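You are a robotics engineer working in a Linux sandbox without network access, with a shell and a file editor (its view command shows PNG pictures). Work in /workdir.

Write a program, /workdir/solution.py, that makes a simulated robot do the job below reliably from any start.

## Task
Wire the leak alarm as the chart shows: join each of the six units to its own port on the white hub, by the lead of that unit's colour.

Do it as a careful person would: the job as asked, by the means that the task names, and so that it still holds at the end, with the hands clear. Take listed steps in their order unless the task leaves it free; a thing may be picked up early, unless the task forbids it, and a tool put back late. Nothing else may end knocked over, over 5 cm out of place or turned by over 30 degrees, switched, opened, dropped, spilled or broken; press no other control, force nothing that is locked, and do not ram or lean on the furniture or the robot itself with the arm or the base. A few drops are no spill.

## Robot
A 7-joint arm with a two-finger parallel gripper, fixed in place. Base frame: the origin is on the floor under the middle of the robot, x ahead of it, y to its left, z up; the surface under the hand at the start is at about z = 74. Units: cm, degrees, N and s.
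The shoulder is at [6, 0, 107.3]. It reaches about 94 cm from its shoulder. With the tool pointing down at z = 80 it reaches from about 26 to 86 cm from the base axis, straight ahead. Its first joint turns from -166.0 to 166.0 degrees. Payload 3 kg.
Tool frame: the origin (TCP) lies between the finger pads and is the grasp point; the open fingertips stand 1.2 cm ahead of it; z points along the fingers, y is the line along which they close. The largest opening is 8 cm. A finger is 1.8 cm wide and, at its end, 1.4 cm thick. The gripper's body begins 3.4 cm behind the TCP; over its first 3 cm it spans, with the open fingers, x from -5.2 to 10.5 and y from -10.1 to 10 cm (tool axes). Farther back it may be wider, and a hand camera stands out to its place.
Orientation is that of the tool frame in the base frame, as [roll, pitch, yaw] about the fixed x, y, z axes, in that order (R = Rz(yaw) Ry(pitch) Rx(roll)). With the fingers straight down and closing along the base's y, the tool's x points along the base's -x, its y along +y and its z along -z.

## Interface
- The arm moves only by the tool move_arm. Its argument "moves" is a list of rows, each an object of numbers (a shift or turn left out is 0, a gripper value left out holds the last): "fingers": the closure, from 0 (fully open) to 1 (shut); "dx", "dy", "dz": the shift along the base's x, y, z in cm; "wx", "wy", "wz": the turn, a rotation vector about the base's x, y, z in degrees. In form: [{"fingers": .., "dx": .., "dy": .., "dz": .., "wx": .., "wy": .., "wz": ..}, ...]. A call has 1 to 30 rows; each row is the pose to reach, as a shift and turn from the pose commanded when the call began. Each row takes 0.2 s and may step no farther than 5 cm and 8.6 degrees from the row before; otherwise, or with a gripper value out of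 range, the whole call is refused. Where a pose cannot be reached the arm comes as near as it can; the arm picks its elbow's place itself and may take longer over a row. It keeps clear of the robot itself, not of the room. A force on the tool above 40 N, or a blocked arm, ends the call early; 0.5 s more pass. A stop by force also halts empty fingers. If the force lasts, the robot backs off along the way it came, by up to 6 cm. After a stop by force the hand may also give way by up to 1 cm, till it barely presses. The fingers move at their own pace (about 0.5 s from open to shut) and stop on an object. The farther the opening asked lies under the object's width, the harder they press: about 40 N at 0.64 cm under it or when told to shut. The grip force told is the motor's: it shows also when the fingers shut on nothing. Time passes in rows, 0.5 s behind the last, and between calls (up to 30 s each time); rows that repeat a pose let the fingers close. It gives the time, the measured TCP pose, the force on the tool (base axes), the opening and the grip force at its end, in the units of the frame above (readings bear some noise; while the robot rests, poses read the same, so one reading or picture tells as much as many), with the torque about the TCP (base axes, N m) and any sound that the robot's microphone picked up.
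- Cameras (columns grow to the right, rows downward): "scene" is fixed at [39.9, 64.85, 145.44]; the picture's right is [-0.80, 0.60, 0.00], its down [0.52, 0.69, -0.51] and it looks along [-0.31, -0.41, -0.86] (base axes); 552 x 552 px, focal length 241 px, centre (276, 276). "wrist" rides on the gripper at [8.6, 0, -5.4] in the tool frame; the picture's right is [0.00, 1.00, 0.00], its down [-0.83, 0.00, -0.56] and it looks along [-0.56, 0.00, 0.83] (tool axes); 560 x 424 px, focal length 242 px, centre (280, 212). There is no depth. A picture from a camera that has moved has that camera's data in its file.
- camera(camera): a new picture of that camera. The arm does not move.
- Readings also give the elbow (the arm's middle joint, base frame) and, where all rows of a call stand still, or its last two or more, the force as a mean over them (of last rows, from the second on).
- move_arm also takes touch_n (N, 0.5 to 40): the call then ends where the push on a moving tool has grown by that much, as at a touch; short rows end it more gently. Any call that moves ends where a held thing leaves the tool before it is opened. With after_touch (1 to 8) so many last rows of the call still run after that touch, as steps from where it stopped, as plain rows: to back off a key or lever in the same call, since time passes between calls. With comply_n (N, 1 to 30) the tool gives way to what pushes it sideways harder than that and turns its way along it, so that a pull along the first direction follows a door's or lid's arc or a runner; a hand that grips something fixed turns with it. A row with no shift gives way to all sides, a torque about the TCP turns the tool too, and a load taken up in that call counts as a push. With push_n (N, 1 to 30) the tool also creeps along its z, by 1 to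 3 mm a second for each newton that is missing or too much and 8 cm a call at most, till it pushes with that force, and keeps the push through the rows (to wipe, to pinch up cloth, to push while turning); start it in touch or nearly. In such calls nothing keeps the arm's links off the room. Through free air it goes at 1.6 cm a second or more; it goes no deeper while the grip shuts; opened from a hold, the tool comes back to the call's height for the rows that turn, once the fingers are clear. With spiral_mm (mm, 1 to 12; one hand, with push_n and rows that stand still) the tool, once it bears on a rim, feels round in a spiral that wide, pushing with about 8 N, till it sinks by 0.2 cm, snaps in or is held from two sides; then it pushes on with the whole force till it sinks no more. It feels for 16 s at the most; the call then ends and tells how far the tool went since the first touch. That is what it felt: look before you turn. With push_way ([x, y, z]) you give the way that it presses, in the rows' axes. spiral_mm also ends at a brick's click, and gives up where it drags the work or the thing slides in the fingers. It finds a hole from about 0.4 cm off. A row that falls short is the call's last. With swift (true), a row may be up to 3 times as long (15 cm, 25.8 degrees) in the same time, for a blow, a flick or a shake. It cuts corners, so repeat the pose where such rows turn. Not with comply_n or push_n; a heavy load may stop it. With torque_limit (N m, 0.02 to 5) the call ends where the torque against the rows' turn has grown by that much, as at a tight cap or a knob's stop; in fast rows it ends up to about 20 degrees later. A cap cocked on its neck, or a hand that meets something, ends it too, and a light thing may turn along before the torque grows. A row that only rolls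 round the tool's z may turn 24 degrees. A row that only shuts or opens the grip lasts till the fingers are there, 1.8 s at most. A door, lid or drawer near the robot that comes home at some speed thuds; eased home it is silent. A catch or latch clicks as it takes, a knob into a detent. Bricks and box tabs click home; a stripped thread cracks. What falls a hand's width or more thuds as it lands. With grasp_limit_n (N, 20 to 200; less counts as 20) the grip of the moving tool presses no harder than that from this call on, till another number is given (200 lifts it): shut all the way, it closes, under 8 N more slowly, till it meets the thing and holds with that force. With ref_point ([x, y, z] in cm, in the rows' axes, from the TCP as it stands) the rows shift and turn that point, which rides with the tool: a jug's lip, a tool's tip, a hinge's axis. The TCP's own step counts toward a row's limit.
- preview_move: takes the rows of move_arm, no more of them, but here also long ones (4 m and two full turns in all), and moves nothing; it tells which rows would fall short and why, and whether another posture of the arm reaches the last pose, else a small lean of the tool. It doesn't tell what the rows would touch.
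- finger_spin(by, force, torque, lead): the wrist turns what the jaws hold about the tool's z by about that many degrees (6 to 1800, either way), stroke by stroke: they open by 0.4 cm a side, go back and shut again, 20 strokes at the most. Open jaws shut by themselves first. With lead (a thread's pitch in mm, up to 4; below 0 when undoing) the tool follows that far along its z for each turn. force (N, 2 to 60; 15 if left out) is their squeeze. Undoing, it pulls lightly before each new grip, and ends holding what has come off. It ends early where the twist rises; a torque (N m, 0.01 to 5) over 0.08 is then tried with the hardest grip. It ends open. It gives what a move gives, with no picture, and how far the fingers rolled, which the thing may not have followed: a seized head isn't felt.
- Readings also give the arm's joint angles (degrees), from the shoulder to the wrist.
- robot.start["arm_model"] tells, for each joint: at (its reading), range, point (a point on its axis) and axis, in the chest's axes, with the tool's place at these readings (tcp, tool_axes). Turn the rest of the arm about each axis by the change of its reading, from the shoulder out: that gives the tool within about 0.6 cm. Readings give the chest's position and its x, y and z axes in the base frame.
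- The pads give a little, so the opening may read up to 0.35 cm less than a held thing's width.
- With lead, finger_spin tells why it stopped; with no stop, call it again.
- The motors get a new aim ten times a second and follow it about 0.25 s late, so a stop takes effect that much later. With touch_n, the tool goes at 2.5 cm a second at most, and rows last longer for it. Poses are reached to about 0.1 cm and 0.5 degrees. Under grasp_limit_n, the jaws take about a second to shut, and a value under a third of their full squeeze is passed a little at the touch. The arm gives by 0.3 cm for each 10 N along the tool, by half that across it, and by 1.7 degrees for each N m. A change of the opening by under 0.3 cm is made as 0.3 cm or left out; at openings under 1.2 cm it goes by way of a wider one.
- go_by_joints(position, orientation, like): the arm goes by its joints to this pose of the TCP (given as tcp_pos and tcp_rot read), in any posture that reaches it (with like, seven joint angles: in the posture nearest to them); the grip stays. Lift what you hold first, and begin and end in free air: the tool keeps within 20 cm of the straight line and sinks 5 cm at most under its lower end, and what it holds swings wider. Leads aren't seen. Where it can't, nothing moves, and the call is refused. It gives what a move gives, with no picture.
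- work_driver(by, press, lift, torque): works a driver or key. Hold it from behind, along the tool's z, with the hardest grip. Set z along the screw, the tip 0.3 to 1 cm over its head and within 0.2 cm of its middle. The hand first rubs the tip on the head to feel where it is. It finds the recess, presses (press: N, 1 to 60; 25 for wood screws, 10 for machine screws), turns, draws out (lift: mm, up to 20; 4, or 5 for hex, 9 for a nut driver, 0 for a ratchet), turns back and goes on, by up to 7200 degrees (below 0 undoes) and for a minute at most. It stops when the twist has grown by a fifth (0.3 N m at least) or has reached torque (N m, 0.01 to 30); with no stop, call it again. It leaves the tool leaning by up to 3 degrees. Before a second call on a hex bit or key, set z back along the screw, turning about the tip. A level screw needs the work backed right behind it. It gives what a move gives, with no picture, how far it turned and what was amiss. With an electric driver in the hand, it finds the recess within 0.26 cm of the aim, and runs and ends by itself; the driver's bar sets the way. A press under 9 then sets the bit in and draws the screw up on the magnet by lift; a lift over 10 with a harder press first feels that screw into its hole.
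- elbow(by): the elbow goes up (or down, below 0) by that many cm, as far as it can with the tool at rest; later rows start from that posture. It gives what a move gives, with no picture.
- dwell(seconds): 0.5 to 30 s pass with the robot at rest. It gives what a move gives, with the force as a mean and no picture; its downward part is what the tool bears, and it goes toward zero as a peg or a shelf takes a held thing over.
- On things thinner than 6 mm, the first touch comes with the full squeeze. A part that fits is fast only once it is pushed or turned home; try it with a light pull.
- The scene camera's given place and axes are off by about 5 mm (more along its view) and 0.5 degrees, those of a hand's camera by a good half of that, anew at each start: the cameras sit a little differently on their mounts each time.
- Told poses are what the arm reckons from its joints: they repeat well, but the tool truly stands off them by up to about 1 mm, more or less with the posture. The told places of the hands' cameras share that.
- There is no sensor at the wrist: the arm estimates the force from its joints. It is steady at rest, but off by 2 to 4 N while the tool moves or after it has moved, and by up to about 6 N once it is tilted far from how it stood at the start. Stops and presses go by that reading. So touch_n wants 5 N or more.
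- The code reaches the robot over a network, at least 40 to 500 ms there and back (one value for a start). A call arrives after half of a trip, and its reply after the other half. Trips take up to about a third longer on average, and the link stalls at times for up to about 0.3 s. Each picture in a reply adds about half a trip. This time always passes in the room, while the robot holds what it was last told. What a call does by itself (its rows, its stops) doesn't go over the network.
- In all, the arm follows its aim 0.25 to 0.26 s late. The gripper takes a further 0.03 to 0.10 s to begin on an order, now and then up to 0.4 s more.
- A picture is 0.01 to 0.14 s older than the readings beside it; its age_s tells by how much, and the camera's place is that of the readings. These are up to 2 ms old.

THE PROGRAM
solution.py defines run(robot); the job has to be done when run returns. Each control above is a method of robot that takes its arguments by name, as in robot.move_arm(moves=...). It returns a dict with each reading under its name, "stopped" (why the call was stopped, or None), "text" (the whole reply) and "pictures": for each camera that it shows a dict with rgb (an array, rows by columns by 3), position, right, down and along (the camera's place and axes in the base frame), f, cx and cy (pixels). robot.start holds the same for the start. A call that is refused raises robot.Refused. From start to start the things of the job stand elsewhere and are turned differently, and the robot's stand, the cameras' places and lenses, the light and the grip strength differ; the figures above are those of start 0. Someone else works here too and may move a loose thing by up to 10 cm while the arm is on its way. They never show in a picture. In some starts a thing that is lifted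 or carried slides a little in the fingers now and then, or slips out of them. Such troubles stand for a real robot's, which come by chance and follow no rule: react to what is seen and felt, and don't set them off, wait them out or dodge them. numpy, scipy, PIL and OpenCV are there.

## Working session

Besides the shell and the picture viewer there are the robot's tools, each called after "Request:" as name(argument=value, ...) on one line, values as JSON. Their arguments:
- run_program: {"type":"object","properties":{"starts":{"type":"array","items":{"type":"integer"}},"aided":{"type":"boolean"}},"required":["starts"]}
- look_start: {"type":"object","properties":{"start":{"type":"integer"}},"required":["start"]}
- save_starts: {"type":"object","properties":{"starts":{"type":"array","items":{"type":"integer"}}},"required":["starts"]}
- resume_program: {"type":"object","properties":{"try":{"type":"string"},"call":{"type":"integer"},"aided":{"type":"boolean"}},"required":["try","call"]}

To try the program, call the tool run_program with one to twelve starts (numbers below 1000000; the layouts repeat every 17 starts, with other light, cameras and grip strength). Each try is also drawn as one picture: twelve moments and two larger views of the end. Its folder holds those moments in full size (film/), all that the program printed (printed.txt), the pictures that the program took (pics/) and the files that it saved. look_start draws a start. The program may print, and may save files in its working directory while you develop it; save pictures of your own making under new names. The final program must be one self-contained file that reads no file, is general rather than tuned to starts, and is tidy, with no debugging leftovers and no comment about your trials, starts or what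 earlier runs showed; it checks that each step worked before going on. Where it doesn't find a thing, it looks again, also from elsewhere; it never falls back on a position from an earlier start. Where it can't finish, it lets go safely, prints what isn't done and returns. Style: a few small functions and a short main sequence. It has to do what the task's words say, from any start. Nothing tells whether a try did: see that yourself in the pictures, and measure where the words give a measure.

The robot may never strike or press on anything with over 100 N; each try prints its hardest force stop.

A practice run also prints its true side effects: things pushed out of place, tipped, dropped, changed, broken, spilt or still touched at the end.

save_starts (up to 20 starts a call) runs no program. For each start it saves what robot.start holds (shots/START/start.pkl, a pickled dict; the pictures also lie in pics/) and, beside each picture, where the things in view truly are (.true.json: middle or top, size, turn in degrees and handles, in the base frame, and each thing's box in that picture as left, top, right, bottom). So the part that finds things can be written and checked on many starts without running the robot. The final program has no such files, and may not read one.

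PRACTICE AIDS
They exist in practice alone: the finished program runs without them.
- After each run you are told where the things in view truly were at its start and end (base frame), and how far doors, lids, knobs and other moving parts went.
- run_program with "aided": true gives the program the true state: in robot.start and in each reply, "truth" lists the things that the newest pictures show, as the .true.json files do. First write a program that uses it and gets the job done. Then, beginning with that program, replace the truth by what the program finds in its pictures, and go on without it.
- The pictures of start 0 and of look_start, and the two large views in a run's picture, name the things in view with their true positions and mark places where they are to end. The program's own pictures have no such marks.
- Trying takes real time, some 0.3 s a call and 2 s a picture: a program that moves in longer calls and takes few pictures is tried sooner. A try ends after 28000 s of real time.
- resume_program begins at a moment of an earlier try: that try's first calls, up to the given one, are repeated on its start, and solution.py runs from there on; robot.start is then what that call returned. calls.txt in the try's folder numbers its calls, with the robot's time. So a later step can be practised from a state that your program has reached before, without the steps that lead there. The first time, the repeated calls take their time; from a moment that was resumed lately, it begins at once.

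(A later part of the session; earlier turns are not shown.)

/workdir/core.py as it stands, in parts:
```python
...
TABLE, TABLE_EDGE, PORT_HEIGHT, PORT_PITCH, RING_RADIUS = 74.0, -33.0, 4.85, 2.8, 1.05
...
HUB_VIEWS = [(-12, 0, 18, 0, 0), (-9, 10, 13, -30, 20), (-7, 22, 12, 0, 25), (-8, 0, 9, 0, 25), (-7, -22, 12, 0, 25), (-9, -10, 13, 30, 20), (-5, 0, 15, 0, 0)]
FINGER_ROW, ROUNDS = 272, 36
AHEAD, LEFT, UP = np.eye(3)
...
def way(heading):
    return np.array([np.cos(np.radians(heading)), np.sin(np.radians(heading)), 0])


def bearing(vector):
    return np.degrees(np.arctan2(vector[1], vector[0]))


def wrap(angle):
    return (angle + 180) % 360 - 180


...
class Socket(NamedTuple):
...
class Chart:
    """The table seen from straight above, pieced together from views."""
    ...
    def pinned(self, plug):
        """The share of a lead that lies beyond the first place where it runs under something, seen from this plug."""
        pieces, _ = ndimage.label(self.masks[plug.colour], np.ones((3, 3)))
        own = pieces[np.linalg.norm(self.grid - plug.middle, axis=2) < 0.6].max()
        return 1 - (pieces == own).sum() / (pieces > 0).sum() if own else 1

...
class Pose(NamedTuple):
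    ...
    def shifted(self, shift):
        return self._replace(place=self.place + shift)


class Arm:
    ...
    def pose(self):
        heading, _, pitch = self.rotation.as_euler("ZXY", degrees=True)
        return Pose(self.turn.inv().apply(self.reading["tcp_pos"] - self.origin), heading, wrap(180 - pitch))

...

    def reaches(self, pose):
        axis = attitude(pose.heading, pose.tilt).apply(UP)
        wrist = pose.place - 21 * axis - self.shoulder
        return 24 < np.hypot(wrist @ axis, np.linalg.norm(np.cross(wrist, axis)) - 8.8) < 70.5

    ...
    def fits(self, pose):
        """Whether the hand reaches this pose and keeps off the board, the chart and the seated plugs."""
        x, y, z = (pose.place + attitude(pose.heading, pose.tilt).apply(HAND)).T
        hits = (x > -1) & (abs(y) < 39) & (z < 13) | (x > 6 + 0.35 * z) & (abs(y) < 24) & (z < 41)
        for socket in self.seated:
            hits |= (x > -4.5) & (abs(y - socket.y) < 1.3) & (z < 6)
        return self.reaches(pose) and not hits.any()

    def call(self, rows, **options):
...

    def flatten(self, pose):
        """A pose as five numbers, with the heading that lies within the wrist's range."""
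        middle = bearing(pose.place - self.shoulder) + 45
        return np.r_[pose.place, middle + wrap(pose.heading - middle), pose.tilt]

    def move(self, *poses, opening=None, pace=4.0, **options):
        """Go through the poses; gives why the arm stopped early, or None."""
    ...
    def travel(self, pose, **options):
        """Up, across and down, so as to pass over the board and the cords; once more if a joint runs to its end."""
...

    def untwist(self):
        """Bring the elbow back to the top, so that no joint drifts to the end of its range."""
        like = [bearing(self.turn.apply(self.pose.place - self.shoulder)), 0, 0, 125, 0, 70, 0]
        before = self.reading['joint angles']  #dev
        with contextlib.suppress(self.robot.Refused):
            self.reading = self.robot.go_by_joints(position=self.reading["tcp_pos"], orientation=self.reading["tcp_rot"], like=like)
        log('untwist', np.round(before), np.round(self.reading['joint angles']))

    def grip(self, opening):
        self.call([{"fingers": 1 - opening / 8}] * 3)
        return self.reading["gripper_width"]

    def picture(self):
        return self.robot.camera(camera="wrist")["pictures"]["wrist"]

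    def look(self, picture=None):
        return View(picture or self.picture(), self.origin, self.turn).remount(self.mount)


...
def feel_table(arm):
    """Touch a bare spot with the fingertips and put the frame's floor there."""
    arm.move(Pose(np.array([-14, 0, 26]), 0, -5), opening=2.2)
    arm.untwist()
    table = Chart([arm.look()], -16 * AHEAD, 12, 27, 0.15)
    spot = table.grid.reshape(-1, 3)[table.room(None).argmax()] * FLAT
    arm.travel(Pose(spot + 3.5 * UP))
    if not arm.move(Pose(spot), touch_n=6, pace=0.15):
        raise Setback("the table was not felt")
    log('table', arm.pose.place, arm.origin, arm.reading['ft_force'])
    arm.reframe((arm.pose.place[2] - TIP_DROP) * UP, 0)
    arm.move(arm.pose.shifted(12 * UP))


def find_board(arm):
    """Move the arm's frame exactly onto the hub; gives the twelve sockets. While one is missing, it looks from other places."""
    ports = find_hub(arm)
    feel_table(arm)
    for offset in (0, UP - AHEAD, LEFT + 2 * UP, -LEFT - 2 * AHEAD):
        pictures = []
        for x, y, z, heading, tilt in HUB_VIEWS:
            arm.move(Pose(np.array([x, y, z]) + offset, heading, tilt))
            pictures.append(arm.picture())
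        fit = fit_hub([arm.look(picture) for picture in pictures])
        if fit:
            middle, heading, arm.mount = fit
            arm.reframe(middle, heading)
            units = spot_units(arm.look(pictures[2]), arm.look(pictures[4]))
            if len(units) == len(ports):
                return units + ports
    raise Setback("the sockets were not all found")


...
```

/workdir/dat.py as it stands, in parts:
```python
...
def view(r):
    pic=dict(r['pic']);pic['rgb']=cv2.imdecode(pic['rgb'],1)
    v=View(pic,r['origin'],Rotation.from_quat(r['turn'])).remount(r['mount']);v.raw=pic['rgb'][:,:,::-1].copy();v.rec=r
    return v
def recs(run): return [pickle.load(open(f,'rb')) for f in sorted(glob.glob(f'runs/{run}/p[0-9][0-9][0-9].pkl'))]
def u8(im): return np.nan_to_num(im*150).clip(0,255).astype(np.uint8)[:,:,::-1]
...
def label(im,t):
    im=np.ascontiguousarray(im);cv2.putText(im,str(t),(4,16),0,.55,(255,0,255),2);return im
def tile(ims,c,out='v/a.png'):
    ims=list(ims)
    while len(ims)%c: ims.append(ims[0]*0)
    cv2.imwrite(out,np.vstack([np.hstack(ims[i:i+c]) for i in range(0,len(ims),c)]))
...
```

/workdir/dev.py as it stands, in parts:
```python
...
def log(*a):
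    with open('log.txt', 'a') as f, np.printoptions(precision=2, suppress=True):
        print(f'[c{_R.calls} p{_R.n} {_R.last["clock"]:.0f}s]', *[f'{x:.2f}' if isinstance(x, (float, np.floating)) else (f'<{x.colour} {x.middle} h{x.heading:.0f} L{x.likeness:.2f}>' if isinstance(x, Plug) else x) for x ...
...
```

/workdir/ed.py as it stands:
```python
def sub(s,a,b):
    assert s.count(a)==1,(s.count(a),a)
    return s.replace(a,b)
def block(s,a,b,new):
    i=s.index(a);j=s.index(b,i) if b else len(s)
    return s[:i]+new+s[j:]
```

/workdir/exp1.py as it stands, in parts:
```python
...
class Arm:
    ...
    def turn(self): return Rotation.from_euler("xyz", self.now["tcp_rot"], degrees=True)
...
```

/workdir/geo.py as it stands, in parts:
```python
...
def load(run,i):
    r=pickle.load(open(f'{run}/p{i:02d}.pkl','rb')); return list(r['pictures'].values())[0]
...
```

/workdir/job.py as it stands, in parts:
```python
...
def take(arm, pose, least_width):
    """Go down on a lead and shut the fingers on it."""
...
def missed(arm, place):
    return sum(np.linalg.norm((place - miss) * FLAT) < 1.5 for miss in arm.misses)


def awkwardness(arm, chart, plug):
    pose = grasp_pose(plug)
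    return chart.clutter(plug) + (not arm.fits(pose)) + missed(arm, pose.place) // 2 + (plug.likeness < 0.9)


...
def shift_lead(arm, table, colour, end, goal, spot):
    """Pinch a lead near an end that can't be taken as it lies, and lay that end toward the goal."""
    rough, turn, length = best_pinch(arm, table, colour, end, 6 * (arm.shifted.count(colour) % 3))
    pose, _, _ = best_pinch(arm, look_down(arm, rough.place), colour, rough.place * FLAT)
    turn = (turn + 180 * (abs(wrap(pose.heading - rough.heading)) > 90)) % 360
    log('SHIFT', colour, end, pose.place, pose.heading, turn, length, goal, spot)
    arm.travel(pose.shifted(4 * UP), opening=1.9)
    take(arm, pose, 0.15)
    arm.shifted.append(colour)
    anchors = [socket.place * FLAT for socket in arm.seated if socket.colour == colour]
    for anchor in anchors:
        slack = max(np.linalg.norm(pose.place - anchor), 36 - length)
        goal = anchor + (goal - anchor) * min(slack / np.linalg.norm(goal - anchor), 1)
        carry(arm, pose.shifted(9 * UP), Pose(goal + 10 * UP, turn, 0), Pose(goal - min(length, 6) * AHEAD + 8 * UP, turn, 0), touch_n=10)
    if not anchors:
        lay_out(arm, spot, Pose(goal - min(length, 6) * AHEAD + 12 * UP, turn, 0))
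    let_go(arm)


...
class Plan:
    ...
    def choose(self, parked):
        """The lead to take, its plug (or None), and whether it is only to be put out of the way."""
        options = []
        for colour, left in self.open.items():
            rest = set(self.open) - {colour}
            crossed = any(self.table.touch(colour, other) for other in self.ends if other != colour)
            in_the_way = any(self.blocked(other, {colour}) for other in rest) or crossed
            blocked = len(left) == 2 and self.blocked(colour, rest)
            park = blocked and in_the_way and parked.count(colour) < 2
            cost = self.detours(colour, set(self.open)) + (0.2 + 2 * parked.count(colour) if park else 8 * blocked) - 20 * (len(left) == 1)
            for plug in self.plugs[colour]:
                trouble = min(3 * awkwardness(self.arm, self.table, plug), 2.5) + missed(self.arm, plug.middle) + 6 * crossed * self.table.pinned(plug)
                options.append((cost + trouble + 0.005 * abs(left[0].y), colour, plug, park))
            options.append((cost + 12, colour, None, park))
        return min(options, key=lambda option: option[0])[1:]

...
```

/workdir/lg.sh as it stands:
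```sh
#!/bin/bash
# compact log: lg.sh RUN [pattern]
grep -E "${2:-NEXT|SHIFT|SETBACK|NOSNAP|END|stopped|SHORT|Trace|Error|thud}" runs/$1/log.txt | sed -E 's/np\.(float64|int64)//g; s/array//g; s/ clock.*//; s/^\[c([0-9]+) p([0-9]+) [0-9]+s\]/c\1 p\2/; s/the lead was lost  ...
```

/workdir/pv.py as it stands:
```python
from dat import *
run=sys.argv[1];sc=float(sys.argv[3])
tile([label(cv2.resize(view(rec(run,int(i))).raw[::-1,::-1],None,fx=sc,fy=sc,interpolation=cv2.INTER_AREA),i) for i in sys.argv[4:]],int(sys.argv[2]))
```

Request:
run_program(starts=[25,28,14,15,33,26], aided=true)

```text
start 25: the program ran to its end; ended at 1430 s after 490 calls; force stops 0; side effects: none; picture: runs/024_start25/film.png
truly, at the start (base frame, cm): blue lead middle [24.9, 43.2, 74.2]; blue plug middle [32.2, 54.3, 74.6], turned -43.0 degrees; blue plug middle [35.4, 51.3, 74.6], turned -43.0 degrees; green lead middle [3.9, 70.7, 74.2]; green plug middle [16.0, 75.9, 74.6], turned -76.0 degrees; green plug middle [17.1, 71.7, 74.6], turned -76.0 degrees; yellow lead middle [62.4, 15.7, 74.2]; yellow plug middle [61.6, 28.9, 74.6], turned -6.0 degrees; yellow plug middle [66.0, 28.4, 74.6], turned -6.0 degrees; red lead middle [34.8, 33.6, 74.2]; red plug middle [40.2, 45.4, 74.6], turned -34.0 degrees; red plug middle [43.9, 42.9, 74.6], turned -34.0 degrees; purple lead middle [15.1, 49.3, 74.2]; purple plug middle [23.4, 59.4, 74.6], turned -49.0 degrees; purple plug middle [26.2, 56.0, 74.6], turned -49.0 degrees; black lead middle [44.0, 22.5, 74.2]
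truly, at the end (base frame, cm): blue lead middle [23.5, 61.4, 76.4]; blue plug middle [21.4, 77.9, 78.8], turned -45.0 degrees; blue plug middle [41.6, 57.7, 78.8], turned -44.0 degrees; green lead middle [25.1, 59.4, 76.2]; green plug middle [26.7, 72.6, 78.8], turned -45.0 degrees; green plug middle [37.7, 61.7, 78.8], turned -45.0 degrees; yellow lead middle [27.6, 54.3, 75.8]; yellow plug middle [32.0, 67.3, 78.8], turned -45.0 degrees; yellow plug middle [39.6, 59.7, 78.8], turned -47.0 degrees; red lead middle [42.0, 40.1, 75.9]; red plug middle [45.4, 53.6, 78.8], turned -45.0 degrees; red plug middle [53.1, 46.0, 78.8], turned -45.0 degrees; purple lead middle [44.7, 37.4, 75.9]; purple plug middle [47.4, 51.5, 78.8], turned -42.0 degrees; purple plug middle [58.4, 40.7, 78.8], turned -45.0 degrees; black lead middle [46.6, 38.2, 75.9]

start 28: the program ran to its end; ended at 1268 s after 455 calls; force stops 0; side effects: none; picture: runs/024_start28/film.png
truly, at the start (base frame, cm): blue lead middle [32.7, 37.2, 74.2]; blue plug middle [38.8, 49.0, 74.6], turned -37.0 degrees; blue plug middle [42.3, 46.4, 74.6], turned -37.0 degrees; green lead middle [11.6, 55.8, 74.2]; green plug middle [23.3, 62.0, 74.6], turned -72.0 degrees; green plug middle [24.7, 57.8, 74.6], turned -72.0 degrees; yellow lead middle [57.4, 9.1, 74.4]; yellow plug middle [69.0, 15.9, 74.6], turned -65.0 degrees; yellow plug middle [69.9, 12.3, 74.6], turned -66.0 degrees; red lead middle [46.2, 22.5, 74.2]; red plug middle [52.2, 34.1, 74.6], turned -37.0 degrees; red plug middle [55.7, 31.4, 74.6], turned -37.0 degrees; purple lead middle [23.7, 43.4, 74.2]; purple plug middle [29.1, 55.3, 74.6], turned -34.0 degrees; purple plug middle [32.7, 52.8, 74.6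], turned -34.0 degrees; black lead middle [59.5, 13.8, 74.2]
truly, at the end (base frame, cm): blue lead middle [35.0, 50.4, 76.0]; blue plug middle [52.2, 47.1, 78.8], turned 134.0 degrees; blue plug middle [32.0, 67.3, 78.8], turned -45.0 degrees; green lead middle [33.9, 48.6, 75.5]; green plug middle [37.3, 62.0, 78.8], turned -45.0 degrees; green plug middle [48.2, 51.1, 78.8], turned -46.0 degrees; yellow lead middle [37.3, 44.4, 76.1]; yellow plug middle [42.6, 56.7, 78.8], turned -45.0 degrees; yellow plug middle [50.3, 49.1, 78.8], turned -45.0 degrees; red lead middle [52.4, 30.9, 75.6]; red plug middle [63.7, 35.4, 78.8], turned -45.0 degrees; red plug middle [55.9, 43.0, 78.8], turned -47.0 degrees; purple lead middle [55.0, 28.0, 76.9]; purple plug middle [68.9, 30.0, 78.8], turned -45.0 degrees; purple plug middle [58.0, 41.0, 78.7], turned 127.0 degrees; black lead middle [57.2, 27.6, 76.0]

start 14: the program ran to its end; ended at 1625 s after 538 calls; force stops 0; side effects: none; picture: runs/024_start14/film.png
truly, at the start (base frame, cm): blue lead middle [30.0, -35.5, 74.2]; blue plug middle [43.1, -39.3, 74.6], turned -114.0 degrees; blue plug middle [40.6, -42.7, 74.6], turned -118.0 degrees; green lead middle [47.9, -15.3, 74.3]; green plug middle [59.9, -20.4, 74.6], turned -131.0 degrees; green plug middle [57.7, -24.4, 74.7], turned -122.0 degrees; yellow lead middle [-0.3, -50.4, 74.1]; yellow plug middle [10.9, -57.4, 74.6], turned -131.0 degrees; yellow plug middle [8.0, -60.7, 74.6], turned -131.0 degrees; red lead middle [24.3, -38.0, 74.3]; red plug middle [34.7, -45.4, 74.6], turned -129.0 degrees; red plug middle [32.3, -48.4, 74.6], turned -136.0 degrees; purple lead middle [49.5, -17.5, 74.4]; purple plug middle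 [52.8, -30.1, 74.6], turned -172.0 degrees; purple plug middle [48.5, -30.5, 74.6], turned -174.0 degrees; black lead middle [7.8, -45.1, 74.2]
truly, at the end (base frame, cm): blue lead middle [46.4, -31.2, 76.0]; blue plug middle [63.8, -28.5, 78.8], turned -135.0 degrees; blue plug middle [43.6, -48.7, 78.8], turned -134.0 degrees; green lead middle [45.3, -31.4, 78.4]; green plug middle [47.6, -44.7, 78.8], turned 45.0 degrees; green plug middle [58.5, -33.8, 78.8], turned 45.0 degrees; yellow lead middle [41.4, -34.7, 75.8]; yellow plug middle [45.5, -46.7, 78.8], turned -134.0 degrees; yellow plug middle [53.2, -39.1, 78.8], turned -135.0 degrees; red lead middle [26.5, -48.1, 76.0]; red plug middle [39.5, -52.4, 78.8], turned -137.0 degrees; red plug middle [31.8, -60.1, 78.9], turned -135.0 degrees; purple lead middle [23.4, -51.5, 76.1]; purple plug middle [37.5, -54.4, 78.8], turned -135.0 degrees; purple plug middle [26.5, -65.4, 78.8], turned -135.0 degrees; black lead middle [24.0, -53.7, 75.9]

start 15: the program ran to its end; ended at 1418 s after 539 calls; force stops 0; side effects: none; picture: runs/024_start15/film.png
truly, at the start (base frame, cm): blue lead middle [37.4, 30.8, 74.3]; blue plug middle [43.7, 42.6, 74.6], turned -36.0 degrees; blue plug middle [47.1, 39.7, 74.6], turned -39.0 degrees; green lead middle [13.6, 42.7, 74.1]; green plug middle [21.6, 53.2, 74.6], turned -47.0 degrees; green plug middle [24.6, 50.0, 74.6], turned -47.0 degrees; yellow lead middle [58.8, -0.3, 74.2]; yellow plug middle [61.2, 12.7, 74.6], turned -17.0 degrees; yellow plug middle [65.3, 11.2, 74.6], turned -21.0 degrees; red lead middle [43.5, 25.9, 74.2]; red plug middle [54.0, 33.6, 74.6], turned -64.0 degrees; red plug middle [56.0, 29.6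, 74.6], turned -64.0 degrees; purple lead middle [28.7, 36.8, 74.2]; purple plug middle [32.9, 49.1, 74.6], turned -29.0 degrees; purple plug middle [36.8, 47.0, 74.6], turned -29.0 degrees; black lead middle [61.6, 10.3, 74.2]
truly, at the end (base frame, cm): blue lead middle [38.2, 46.5, 76.0]; blue plug middle [35.5, 63.8, 78.8], turned -45.0 degrees; blue plug middle [55.7, 43.6, 78.8], turned -47.0 degrees; green lead middle [37.5, 44.6, 75.9]; green plug middle [40.8, 58.5, 78.8], turned -45.0 degrees; green plug middle [51.8, 47.6, 78.8], turned -46.0 degrees; yellow lead middle [40.7, 41.0, 76.0]; yellow plug middle [46.1, 53.2, 78.8], turned -45.0 degrees; yellow plug middle [53.8, 45.6, 78.8], turned -45.0 degrees; red lead middle [55.1, 26.6, 75.9]; red plug middle [59.6, 39.4, 78.8], turned -42.0 degrees; red plug middle [67.2, 31.8, 78.8], turned -45.0 degrees; purple lead middle [58.1, 24.9, 76.6]; purple plug middle [72.5, 26.5, 78.8], turned -45.0 degrees; purple plug middle [61.5, 37.5, 78.8], turned 134.0 degrees; black lead middle [60.5, 24.0, 77.5]

start 33: the program ran to its end; ended at 1395 s after 538 calls; force stops 0; side effects: none; picture: runs/024_start33/film.png
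truly, at the start (base frame, cm): blue lead middle [26.8, 40.0, 74.4]; blue plug middle [38.5, 46.1, 74.7], turned -71.0 degrees; blue plug middle [40.0, 41.9, 74.7], turned -70.0 degrees; green lead middle [12.6, 49.5, 74.2]; green plug middle [17.5, 61.8, 74.6], turned -31.0 degrees; green plug middle [21.2, 59.6, 74.6], turned -31.0 degrees; yellow lead middle [42.3, 5.6, 74.0]; red lead middle [34.6, 28.4, 74.2]; red plug middle [44.7, 36.6, 74.6], turned -61.0 degrees; red plug middle [46.9, 32.7, 74.6], turned -61.0 degrees; purple lead middle [30.0, 38.5, 74.3]; purple plug middle [30.0, 51.4, 74.6], turned -9.0 degrees; purple plug middle [34.1, 50.8, 74.6], turned -16.0 degrees; black lead middle [42.4, 22.8, 74.2]; black plug middle [51.6, 32.0, 74.6], turned -55.0 degrees; black plug middle [54.1, 28.4, 74.6], turned -55.0 degrees
truly, at the end (base frame, cm): blue lead middle [28.0, 50.3, 77.0]; blue plug middle [24.9, 67.3, 78.8], turned 136.0 degrees; blue plug middle [45.1, 47.0, 78.8], turned 135.0 degrees; green lead middle [27.7, 49.4, 75.7]; green plug middle [41.2, 51.1, 78.8], turned -46.0 degrees; green plug middle [30.2, 62.0, 78.8], turned -45.0 degrees; yellow lead middle [30.0, 44.9, 75.8]; yellow plug middle [35.5, 56.7, 78.8], turned -45.0 degrees; yellow plug middle [43.1, 49.1, 78.8], turned -46.0 degrees; red lead middle [44.6, 30.2, 75.6]; red plug middle [49.0, 42.9, 78.8], turned -42.0 degrees; red plug middle [56.6, 35.4, 78.8], turned -45.0 degrees; purple lead middle [47.4, 28.7, 76.3]; purple plug middle [61.9, 30.0, 78.8], turned -45.0 degrees; purple plug middle [50.9, 41.0, 78.8], turned 135.0 degrees; black lead middle [51.3, 29.3, 77.0]

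start 26: the program ran to its end; ended at 1450 s after 503 calls; force stops 0; side effects: none; picture: runs/024_start26/film.png
truly, at the start (base frame, cm): blue lead middle [21.3, 47.5, 74.2]; blue plug middle [30.8, 57.0, 74.6], turned -54.0 degrees; blue plug middle [33.1, 53.2, 74.6], turned -54.0 degrees; green lead middle [-0.4, 58.0, 74.2]; green plug middle [7.4, 68.7, 74.6], turned -46.0 degrees; green plug middle [10.5, 65.6, 74.6], turned -46.0 degrees; yellow lead middle [36.0, 17.7, 74.2]; yellow plug middle [44.9, 27.5, 74.6], turned -52.0 degrees; yellow plug middle [47.6, 24.0, 74.6], turned -52.0 degrees; red lead middle [19.5, 39.7, 74.3]; red plug middle [30.4, 45.0, 74.6], turned -76.0 degrees; red plug middle [33.2, 41.9, 74.6], turned -76.0 degrees; purple lead middle [11.2, 57.8, 74.2]; purple plug middle [17.0, 69.5, 74.6], turned -36.0 degrees; purple plug middle [20.6, 66.9, 74.6], turned -36.0 degrees; black lead middle [35.0, 35.3, 74.2]
truly, at the end (base frame, cm): blue lead middle [19.3, 61.5, 76.5]; blue plug middle [34.5, 57.6, 78.8], turned 139.0 degrees; blue plug middle [14.3, 77.9, 78.8], turned -44.0 degrees; green lead middle [17.1, 58.6, 75.6]; green plug middle [30.5, 61.6, 78.8], turned -46.0 degrees; green plug middle [19.6, 72.6, 78.8], turned -45.0 degrees; yellow lead middle [20.7, 54.9, 76.6]; yellow plug middle [32.6, 59.7, 78.8], turned -44.0 degrees; yellow plug middle [24.9, 67.3, 78.8], turned -45.0 degrees; red lead middle [35.0, 41.2, 75.6]; red plug middle [46.0, 46.0, 78.8], turned -45.0 degrees; red plug middle [38.4, 53.5, 78.8], turned -41.0 degrees; purple lead middle [38.5, 38.8, 75.8]; purple plug middle [51.3, 40.7, 78.8], turned -45.0 degrees; purple plug middle [40.3, 51.6, 78.8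], turned -45.0 degrees; black lead middle [40.2, 39.5, 76.7]
```

```bash
cd /workdir; for r in 25 28 14 15 33 26; do echo == $r; ./lg.sh 024_start$r 'SHIFT|SHED|SETBACK|NOSNAP|END|stopped|SHORT|thud|REPRESS|REFUSED' 140; done; python ins.py runs_dummy 2>/dev/null; grep -h " gap " runs/024_*/log.txt | awk '{print $5,$6,$7}' | sort | awk '{k=$1" "$2; a[k]=a[k]" "$3} END{for(k in a)print k,a[k]}' | sort
```

```text
== 25
c302 p70 SHORT [-22.7 28.7 5.5 -81.8 25. ] [ 0.6 -0.0 8.5 8.2 -3.7 ] [124.8, 38.2, -36.4, 101.3, 3.9, 57.9, 118.7]
c303 p70 SHORT [-22.7 28.7 5.5 -81.8 25. ] [ 0.6 -0.0 8.5 8.2 -3.7 ] [124.8, 38.2, -36.4, 101.3, 3.9, 57.9, 118.7]
c303 p70 SETBACK the plug can't be taken where it was seen [-22.1 28.7 14.0] [-0.4, -0.6, -1.2]
c400 p92 SHIFT blue [-10.9 -12.4] [-12.0 -12.5 1.2] -15 0 1 [-16.1 10.3 0. ] [-16.1 -1.2 0. ]
c484 p110 END 12 16
== 28
c436 p97 REPRESS
c452 p101 END 12 14
== 14
c15 p5 SHORT [ -7. -22. 12. 0. 25.] [-0.5 12.9 -1.7 -0.2 -0.2 ] [-163.7, -98.7, 94.8, 131.1, 123.0, 83.8, -70.8]
c17 p6 SHORT [ -9. -10. 13. 30. 20.] [ 1.3 0.9 -2.6 -29.1 4.8 ] [-163.7, -98.5, 94.7, 131.3, 123.0, 84.2, -72.0]
c105 p26 SHORT [-10.3 -18.3 14. 0. -10. ] [-1.6 14.7 4.7 0.0 -0.3 ] [-163.7, -67.4, 91.2, 119.5, 62.0, 84.0, -54.5]
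c281 p64 SHIFT green [-5.4 26.5] [-11.1 21.6 1.2] 45 0 7 [-16.1 47.1 0. ] [-16.1 36.6 0. ]
c425 p93 SHIFT green [-14.0 46.0] [-19.5 47.3 1.2] 0 0 5 [-19.3 -9.6 0. ] [-16.1 0.9 0. ]
c453 p98 SHIFT green [-15.2 -8.4] [-28.7 -12.9 1.2] 15 0 14 [-19.3 -9.6 0. ] [-16.1 0.9 0. ]
c537 p116 END 12 17
== 15
c57 p18 SHIFT yellow [-16.1 -27.6] [-18.0 -28.5 1.2] 30 0 1 [-16.1 -47.4 0. ] [-16.1 -36.9 0. ]
c60 p18 SETBACK the fingers did not close on the lead [-18. -28.5 1.5] [0.2, 0.8, 4.3]
c77 p23 SHIFT yellow [-18.0 -23.6] [-19.8 -24.6 1.2] 15 0 1 [-16.1 -47.4 0. ] [-16.1 -36.9 0. ]
c80 p23 SETBACK the fingers did not close on the lead [-19.8 -24.6 1.5] [1.5, 1.0, 3.2]
c287 p69 SHIFT yellow [-16.1 -27.7] [-20.5 -29.9 1.2] 15 0 4 [-16.1 40.8 0. ] [-16.1 30.3 0. ]
c290 p69 SETBACK the fingers did not close on the lead [-20.5 -29.9 1.5] [0.8, 2.2,]
c307 p74 SHIFT yellow [-16.1 -27.7] [-16.0 -28.7 1.2] 135 180 1 [-16.1 40.8 0. ] [-16.1 30.3 0. ]
c310 p74 SETBACK the fingers did not close on the lead [-15.9 -28.7 1.8] [0.2, 2.2, 0.8]
c327 p79 SHIFT yellow [-18. -23.7] [-22.8 -26.2 1.2] 30 0 1 [-16.1 40.8 0. ] [-16.1 30.3 0. ]
c330 p79 SETBACK the fingers did not close on the lead [-22.8 -26.2 1.5] [1.0, 1.6, -0.6]
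c535 p126 END 12 19
== 33
c214 p50 SHIFT purple [-6.6 14.7] [-15.0 3.2 1.2] 45 0 15 [-16.1 -54.7 0. ] [-16.1 -43.2 0. ]
c458 p102 SHORT [-16.7 34.2 5.5 -77.8 25. ] [ 0.2 -0.0 8.4 2.7 -1.2 ] [126.1, 35.7, -39.5, 107.5, 1.6, 56.0, 118.8]
c459 p102 SHORT [-16.7 34.2 5.5 -77.8 25. ] [ 0.2 -0.0 8.4 2.7 -1.2 ] [126.1, 35.7, -39.5, 107.5, 1.6, 56.0, 118.8]
c459 p102 SETBACK the plug can't be taken where it was seen [-16.5 34.2 14.0] [-0.4, 1.3, -2.8]
c530 p120 END 12 18
== 26
c78 p22 SHORT [-13.5 28.3 5.5 -1.0 25. ] [ 0.5 -0. 8.5 0.2 -2.7 ] [-55.2, -38.7, 143.9, 108.1, 9.1, 25.5, 45.9]
c298 p69 SHIFT blue [-3.0 3.2] [-18.9 6.2 1.2] 0 0 15 [-13. 37.6 0. ] [-16.1 27.1 0. ]
c492 p111 END 12 16
black port  -0.00 -0.15 -0.15 -0.30 -0.40 -0.50
black unit  -0.00 -0.00 -0.00 -0.00 -0.05 -0.10
blue port  -0.00 -0.00 0.05 0.10 0.15 0.15
blue unit  -0.00 -0.00 -0.00 -0.05 -0.05 -0.10
green port  -0.00 -0.00 -0.00 0.05 0.05 0.10
green unit  -0.00 -0.00 -0.05 -0.05 0.05 0.05
purple port  0.05 0.05 0.10 0.10 0.10 0.10
purple unit  -0.00 -0.05 0.05 0.05 0.05 0.10
red port  -0.00 -0.30 0.05 0.15 0.15 0.65
red unit  -0.00 -0.00 -0.00 -0.05 0.05 0.05
yellow port  0.05 0.05 0.05 0.10 0.10 0.10
yellow unit  0.05 0.05 0.15 0.15 0.15 0.15
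```

```bash
cd /workdir && cat > fin.py <<'EOF'
from dat import *
# last three inspect pictures' middle + final survey middle view, per run
ims=[]
for run in sys.argv[1:]:
    R=recs(run);idx=[i for i,r in enumerate(R) if r['tag'].startswith('survey')]
    ims.append(label(view(R[idx[-2]]).raw[::-1,::-1][70:400].copy(),run))
tile(ims,3)
EOF
python fin.py 024_start{25,28,14,15,33,26}
```

```text
(no output)
```

View /workdir/v/a.png

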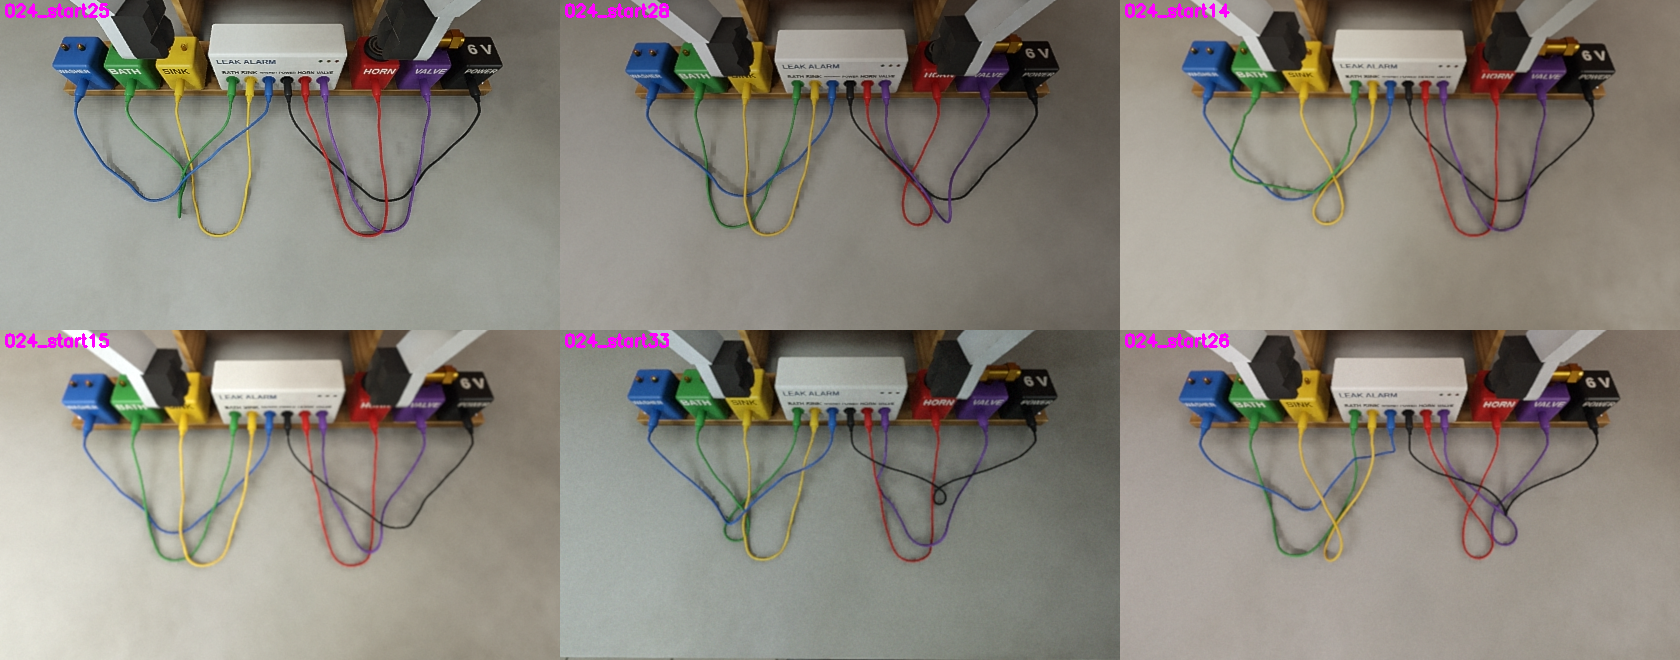

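```bash
cd /workdir && python - <<'EOF'
import re,glob,numpy as np
for d in sorted(glob.glob('runs/024_*')):
    L=open(d+'/log.txt').read().split('\n');out=[]
    for i,l in enumerate(L):
        m=re.search(r'\[c(\d+).*untwist \[([^\]]*)\] \[([^\]]*)\]',l)
        if m:
            a,b=(np.array(m[k].split(),float) for k in (2,3));nxt=L[i+1].split(' ')[3] if len(L[i+1].split(' '))>3 else ''
            if abs(a-b).max()>70 or abs(b[2])>70: out.append(f'c{m[1]} {nxt} q3 {a[2]:.0f}>{b[2]:.0f} q5 {a[4]:.0f}>{b[4]:.0f}')
    print(d[5:],out)
EOF
grep -E "^\[c(5[0-9]|60|7[0-9]|80) " runs/024_start15/log.txt | grep -v untwist | cut -c1-150; python pv.py 024_start15 3 0.9 15 17 22 68 73 83
```

```text
024_start14 ['c39 untwist q3 130>-50 q5 36>35', 'c54 top q3 -127>7 q5 -45>-12', 'c106 untwist q3 91>14 q5 62>-6', 'c120 pre q3 16>48 q5 33>-38', 'c177 pre q3 -143>50 q5 -11>-62', 'c189 NEXT q3 40>-37 q5 37>20', 'c234 pre q3 -120>46 q5 -69>-40', 'c317 pre q3 145>-39 q5 8>44', 'c328 NEXT q3 -105>-1 q5 30>-29', 'c376 pre q3 110>-12 q5 100>10', 'c395 top q3 -56>19 q5 28>-9', 'c434 untwist q3 -112>-2 q5 -24>-0', 'c488 pre q3 117>-29 q5 91>61', 'c499 NEXT q3 -112>-36 q5 42>-42', 'c525 gap q3 -115>46 q5 63>43']
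024_start15 ['c104 pre q3 0>45 q5 57>-60', 'c114 NEXT q3 90>22 q5 -38>27', 'c185 pre q3 24>-40 q5 -69>46', 'c240 pre q3 -18>-40 q5 -27>61', 'c315 NEXT q3 33>85 q5 -12>-58', 'c353 untwist q3 142>142 q5 11>11', 'c360 NEXT q3 123>-46 q5 -3>-12', 'c378 pre q3 164>164 q5 32>32', 'c389 NEXT q3 79>-44 q5 45>-30', 'c433 pre q3 12>50 q5 38>-56', 'c488 pre q3 -34>48 q5 70>-42']
024_start25 ['c39 untwist q3 -13>44 q5 64>-43', 'c156 NEXT q3 -37>49 q5 -1>33', 'c201 pre q3 28>-12 q5 -74>63', 'c212 NEXT q3 -46>53 q5 -22>29', 'c256 pre q3 141>141 q5 32>32', 'c266 NEXT q3 104>-41 q5 12>-22', 'c333 NEXT q3 -59>53 q5 -34>25']
024_start26 ['c38 untwist q3 -136>-136 q5 -18>-18', 'c45 NEXT q3 -92>-2 q5 -6>32', 'c63 untwist q3 154>154 q5 -2>-2', 'c69 NEXT q3 142>142 q5 10>10', 'c76 top q3 139>139 q5 42>42', 'c79 hover q3 144>-34 q5 9>6', 'c88 untwist q3 -104>-104 q5 -95>-95', 'c95 NEXT q3 -84>-43 q5 -75>27', 'c148 NEXT q3 23>-55 q5 -38>-6', 'c175 NEXT q3 -70>43 q5 -47>-24', 'c261 NEXT q3 -115>47 q5 63>44', 'c333 pre q3 28>29 q5 48>-72', 'c344 NEXT q3 112>44 q5 -48>46']
024_start28 ['c118 untwist q3 -132>-132 q5 -32>-32', 'c125 NEXT q3 -124>34 q5 -26>0', 'c170 pre q3 150>-44 q5 16>56', 'c181 NEXT q3 -89>-10 q5 34>-27', 'c226 pre q3 -11>-44 q5 -37>45', 'c281 pre q3 36>-37 q5 -78>59', 'c337 pre q3 15>49 q5 31>-53', 'c396 pre q3 -142>47 q5 -40>-60', 'c406 NEXT q3 87>16 q5 -38>28', 'c444 gap q3 115>51 q5 -31>31']
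024_start33 ['c28 top q3 125>1 q5 48>4', 'c63 untwist q3 -2>48 q5 49>-29', 'c99 NEXT q3 -116>42 q5 64>46', 'c107 top q3 54>-22 q5 -28>9', 'c124 NEXT q3 -40>49 q5 -34>44', 'c303 pre q3 31>37 q5 34>-55', 'c314 NEXT q3 107>13 q5 -38>33', 'c359 pre q3 20>44 q5 46>-46', 'c369 NEXT q3 97>-27 q5 -28>26', 'c413 pre q3 -26>-45 q5 -50>67']
[c51 p16 121s] NEXT yellow PARK <yellow [-17.35 -28.2    0.6 ] h30 L1.16> [-16.15 -47.4 ] [-16.15 -36.9 ]
[c54 p17 129s] top <yellow [-17.49 -28.29   0.6 ] h25 L1.19> 0.40 True
[c57 p18 132s] SHIFT yellow [-16.18 -27.67   0.6 ] [-18.04 -28.58   1.27] 30 0 1 [-16.15 -47.4    0.  ] [-16.15 -36.9    0.  ]
[c60 p18 140s] take 0.25 0 0.70
[c60 p18 140s] SETBACK the fingers did not close on the lead [-18.   -28.57   1.52] [0.2, 0.8, 4.3]
[c71 p21 166s] NEXT yellow PARK <yellow [-19.45 -24.45   0.6 ] h30 L1.17> [-16.15 -47.4 ] [-16.15 -36.9 ]
[c74 p22 176s] top <yellow [-19.34 -24.36   0.6 ] h28 L1.23> 1.06 True
[c77 p23 179s] SHIFT yellow [-18.07 -23.68   0.6 ] [-19.84 -24.6    1.27] 15 0 1 [-16.15 -47.4    0.  ] [-16.15 -36.9    0.  ]
[c80 p23 186s] take 0.26 0 0.20
[c80 p23 186s] SETBACK the fingers did not close on the lead [-19.82 -24.6    1.53] [1.5, 1.0, 3.2]
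```

View /workdir/v/a.png

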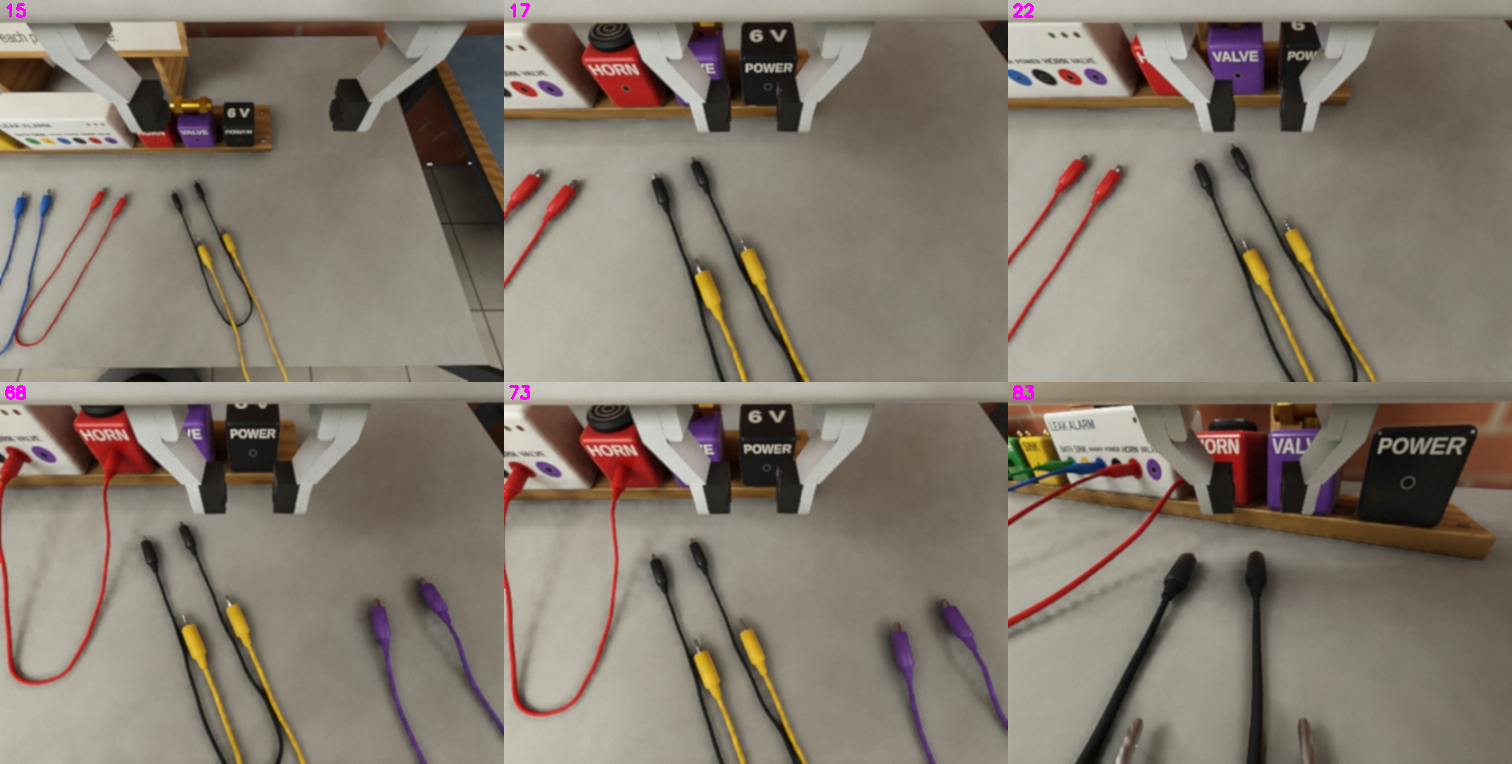

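```bash
cd /workdir && grep -hE "SETBACK" runs/01[7-9]*/log.txt runs/02*/log.txt | sed -E 's/^\[[^]]*\] //; s/\[.*//; s/row [0-9]+/row N/' | sort | uniq -c; grep -lE "left the|slipped|slid" runs/*/log.txt; cat > e.py <<'EOF'
from ed import *
c=open('core.py').read(); j=open('job.py').read()
c=block(c,"    def untwist(self):","    def grip(",'''    def untwist(self):
        """Bring the elbow back to the top, so that no joint runs to its end. A shoulder that has flipped needs the hand drawn in."""
        home = self.pose
        inward = way(bearing(self.shoulder - home.place))
        like = [bearing(self.turn.apply(-inward)), 0, 0, 125, 0, 70, 0]
        for attempt in range(4):
            if attempt:
                self.move(self.pose.shifted(5 * inward + 4 * UP))
            before = self.reading['joint angles']  #dev
            with contextlib.suppress(self.robot.Refused):
                self.reading = self.robot.go_by_joints(position=self.reading["tcp_pos"], orientation=self.reading["tcp_rot"], like=like)
            log('untwist', np.round(before), np.round(self.reading['joint angles']), attempt)
            if abs(self.reading["joint angles"][2]) < 80:
                break
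        if attempt:
            self.move(home)

''')
c=sub(c,'''        return self.reaches(pose) and not hits.any()
''','''        return self.reaches(pose) and abs(self.flatten(pose)[3] - self.midway(pose)) < 155 and not hits.any()
''')
c=sub(c,'''    def flatten(self, pose):
        """A pose as five numbers, with the heading that lies within the wrist's range."""
        middle = bearing(pose.place - self.shoulder) + 45
        return np.r_[pose.place, middle + wrap(pose.heading - middle), pose.tilt]
''','''    def flatten(self, pose):
        """A pose as five numbers, with the heading that lies within the wrist's range."""
        return np.r_[pose.place, bearing(pose.place - self.shoulder) + WRIST_MIDDLE + self.wrist_turn(pose), pose.tilt]
''')
c=sub(c,"abs(self.flatten(pose)[3] - self.midway(pose)) < 155","abs(self.wrist_turn(pose)) < 155")
c=sub(c,'''    def reaches(self, pose):''','''    def wrist_turn(self, pose):
        """How far the last joint stands from the middle of its range in this pose."""
        return wrap(pose.heading - bearing(pose.place - self.shoulder) - WRIST_MIDDLE)

    def reaches(self, pose):''')
c=sub(c,"FINGER_ROW, ROUNDS = 272, 36","FINGER_ROW, WRIST_MIDDLE, ROUNDS = 272, 45, 45")
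c=sub(c,"    arm.move(arm.pose.shifted(12 * UP))\n","    arm.move(arm.pose.shifted(13 * UP))\n    arm.untwist()\n")
c=sub(c,"            arm.move(Pose(np.array([x, y, z]) + offset, heading, tilt))","            arm.travel(Pose(np.array([x, y, z]) + offset, heading, tilt))")
j=sub(j,"    take(arm, pose, 0.15)\n    arm.shifted.append(colour)\n","    arm.shifted.append(colour)\n    take(arm, pose, 0.15)\n")
j=sub(j,'''                trouble = min(3 * awkwardness(self.arm, self.table, plug), 2.5) + missed(self.arm, plug.middle) + 6 * crossed * self.table.pinned(plug)
''','''                awkward = min(awkwardness(self.arm, self.table, plug), 0.8) * (3 + 2 * self.arm.shifted.count(colour))
                trouble = awkward + missed(self.arm, plug.middle) + 6 * crossed * self.table.pinned(plug)
''')
open('core.py','w').write(c); open('job.py','w').write(j)
EOF
python e.py; grep -n "options.append((cost + 12" job.py
```

```text
      4 SETBACK stopped in row N: the force on the tool changed by as much as was asked; the commanded pose now lies on the row's line, as far along as the tool got 
      9 SETBACK the fingers did not close on the lead 
      7 SETBACK the fingers did not close on the lead None 
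      2 SETBACK the fingers did not close on the lead stopped in row N: the force on the tool changed by as much as was asked; the commanded pose now lies on the row's line, as far along as the tool got 
     27 SETBACK the lead was lost or caught on its way None 
      2 SETBACK the plug can't be taken where it was seen 
     26 SETBACK the plug did not snap in None 
      1 SETBACK the plug is no longer where it was None 
     10 SETBACK there is no room for the fingers 
222:            options.append((cost + 12, colour, None, park))
```

```bash
cd /workdir && cat > t11.py <<'EOF'
from dat import *
PORTS = dict(green=7, yellow=4.2, blue=1.4, black=-1.4, red=-4.2, purple=-7)
UNITS = dict(blue=30, green=22.5, yellow=15, red=-15, purple=-22.5, black=-30)
SOCK=[Socket(c, y, 'unit') for c, y in UNITS.items()] + [Socket(c, y, 'port') for c, y in PORTS.items()]
import os
def rows():
    if os.path.exists('rows.pkl'): return pickle.load(open('rows.pkl','rb'))
    out=[]
    for d in sorted(glob.glob('runs/018_*')+glob.glob('runs/021_*')+glob.glob('runs/024_*')):
        I=[r for r in recs(d[5:]) if r['tag'].startswith('inspect')]
        for r,y in zip(I,(22.5,0,-22.5)): out.append((d[5:],y,Chart([view(r)], y * LEFT - 3 * AHEAD, 4, 10, 0.05, PORT_HEIGHT)))
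    pickle.dump(out,open('rows.pkl','wb'));return out
if __name__=='__main__':
    ims=[label(u8(c.rgb)[::-1,::-1],r) for r,y,c in rows() if y==0 and r in('024_start28','021_start0','018_start4','024_start14')]
    tile([cv2.resize(i,None,fx=1.6,fy=1.6) for i in ims],2)
EOF
python t11.py
```

```text
Traceback (most recent call last):
  File "/workdir/t11.py", line 14, in <module>
    ims=[label(u8(c.rgb)[::-1,::-1],r) for r,y,c in rows() if y==0 and r in('024_start28','021_start0','018_start4','024_start14')]
                                           ^^^^^
ValueError: too many values to unpack (expected 3)
```

View /workdir/v/a.png

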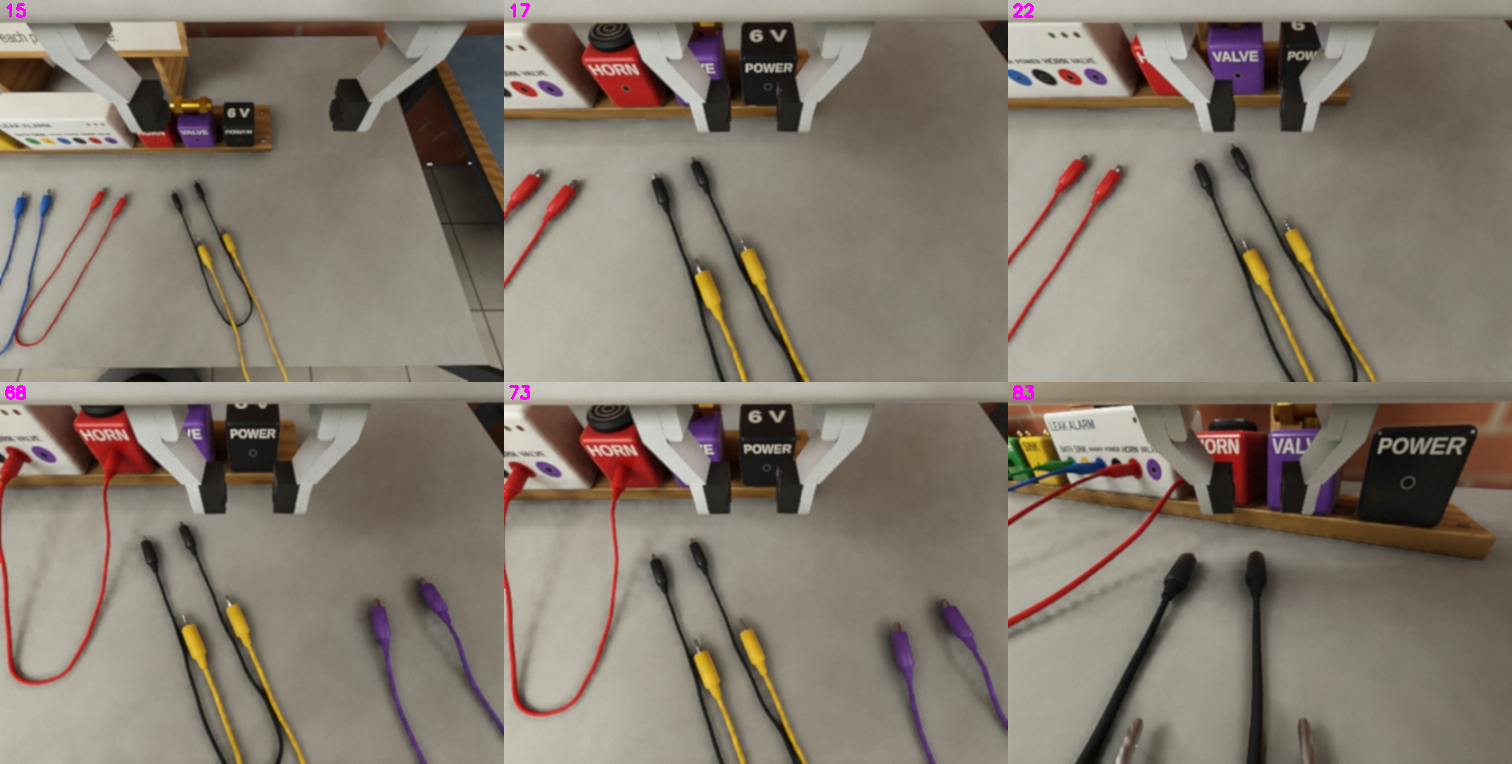

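```bash
cd /workdir && sed -i 's/rows\.pkl/insp_rows.pkl/g' t11.py && python t11.py
```

```text
(no output)
```

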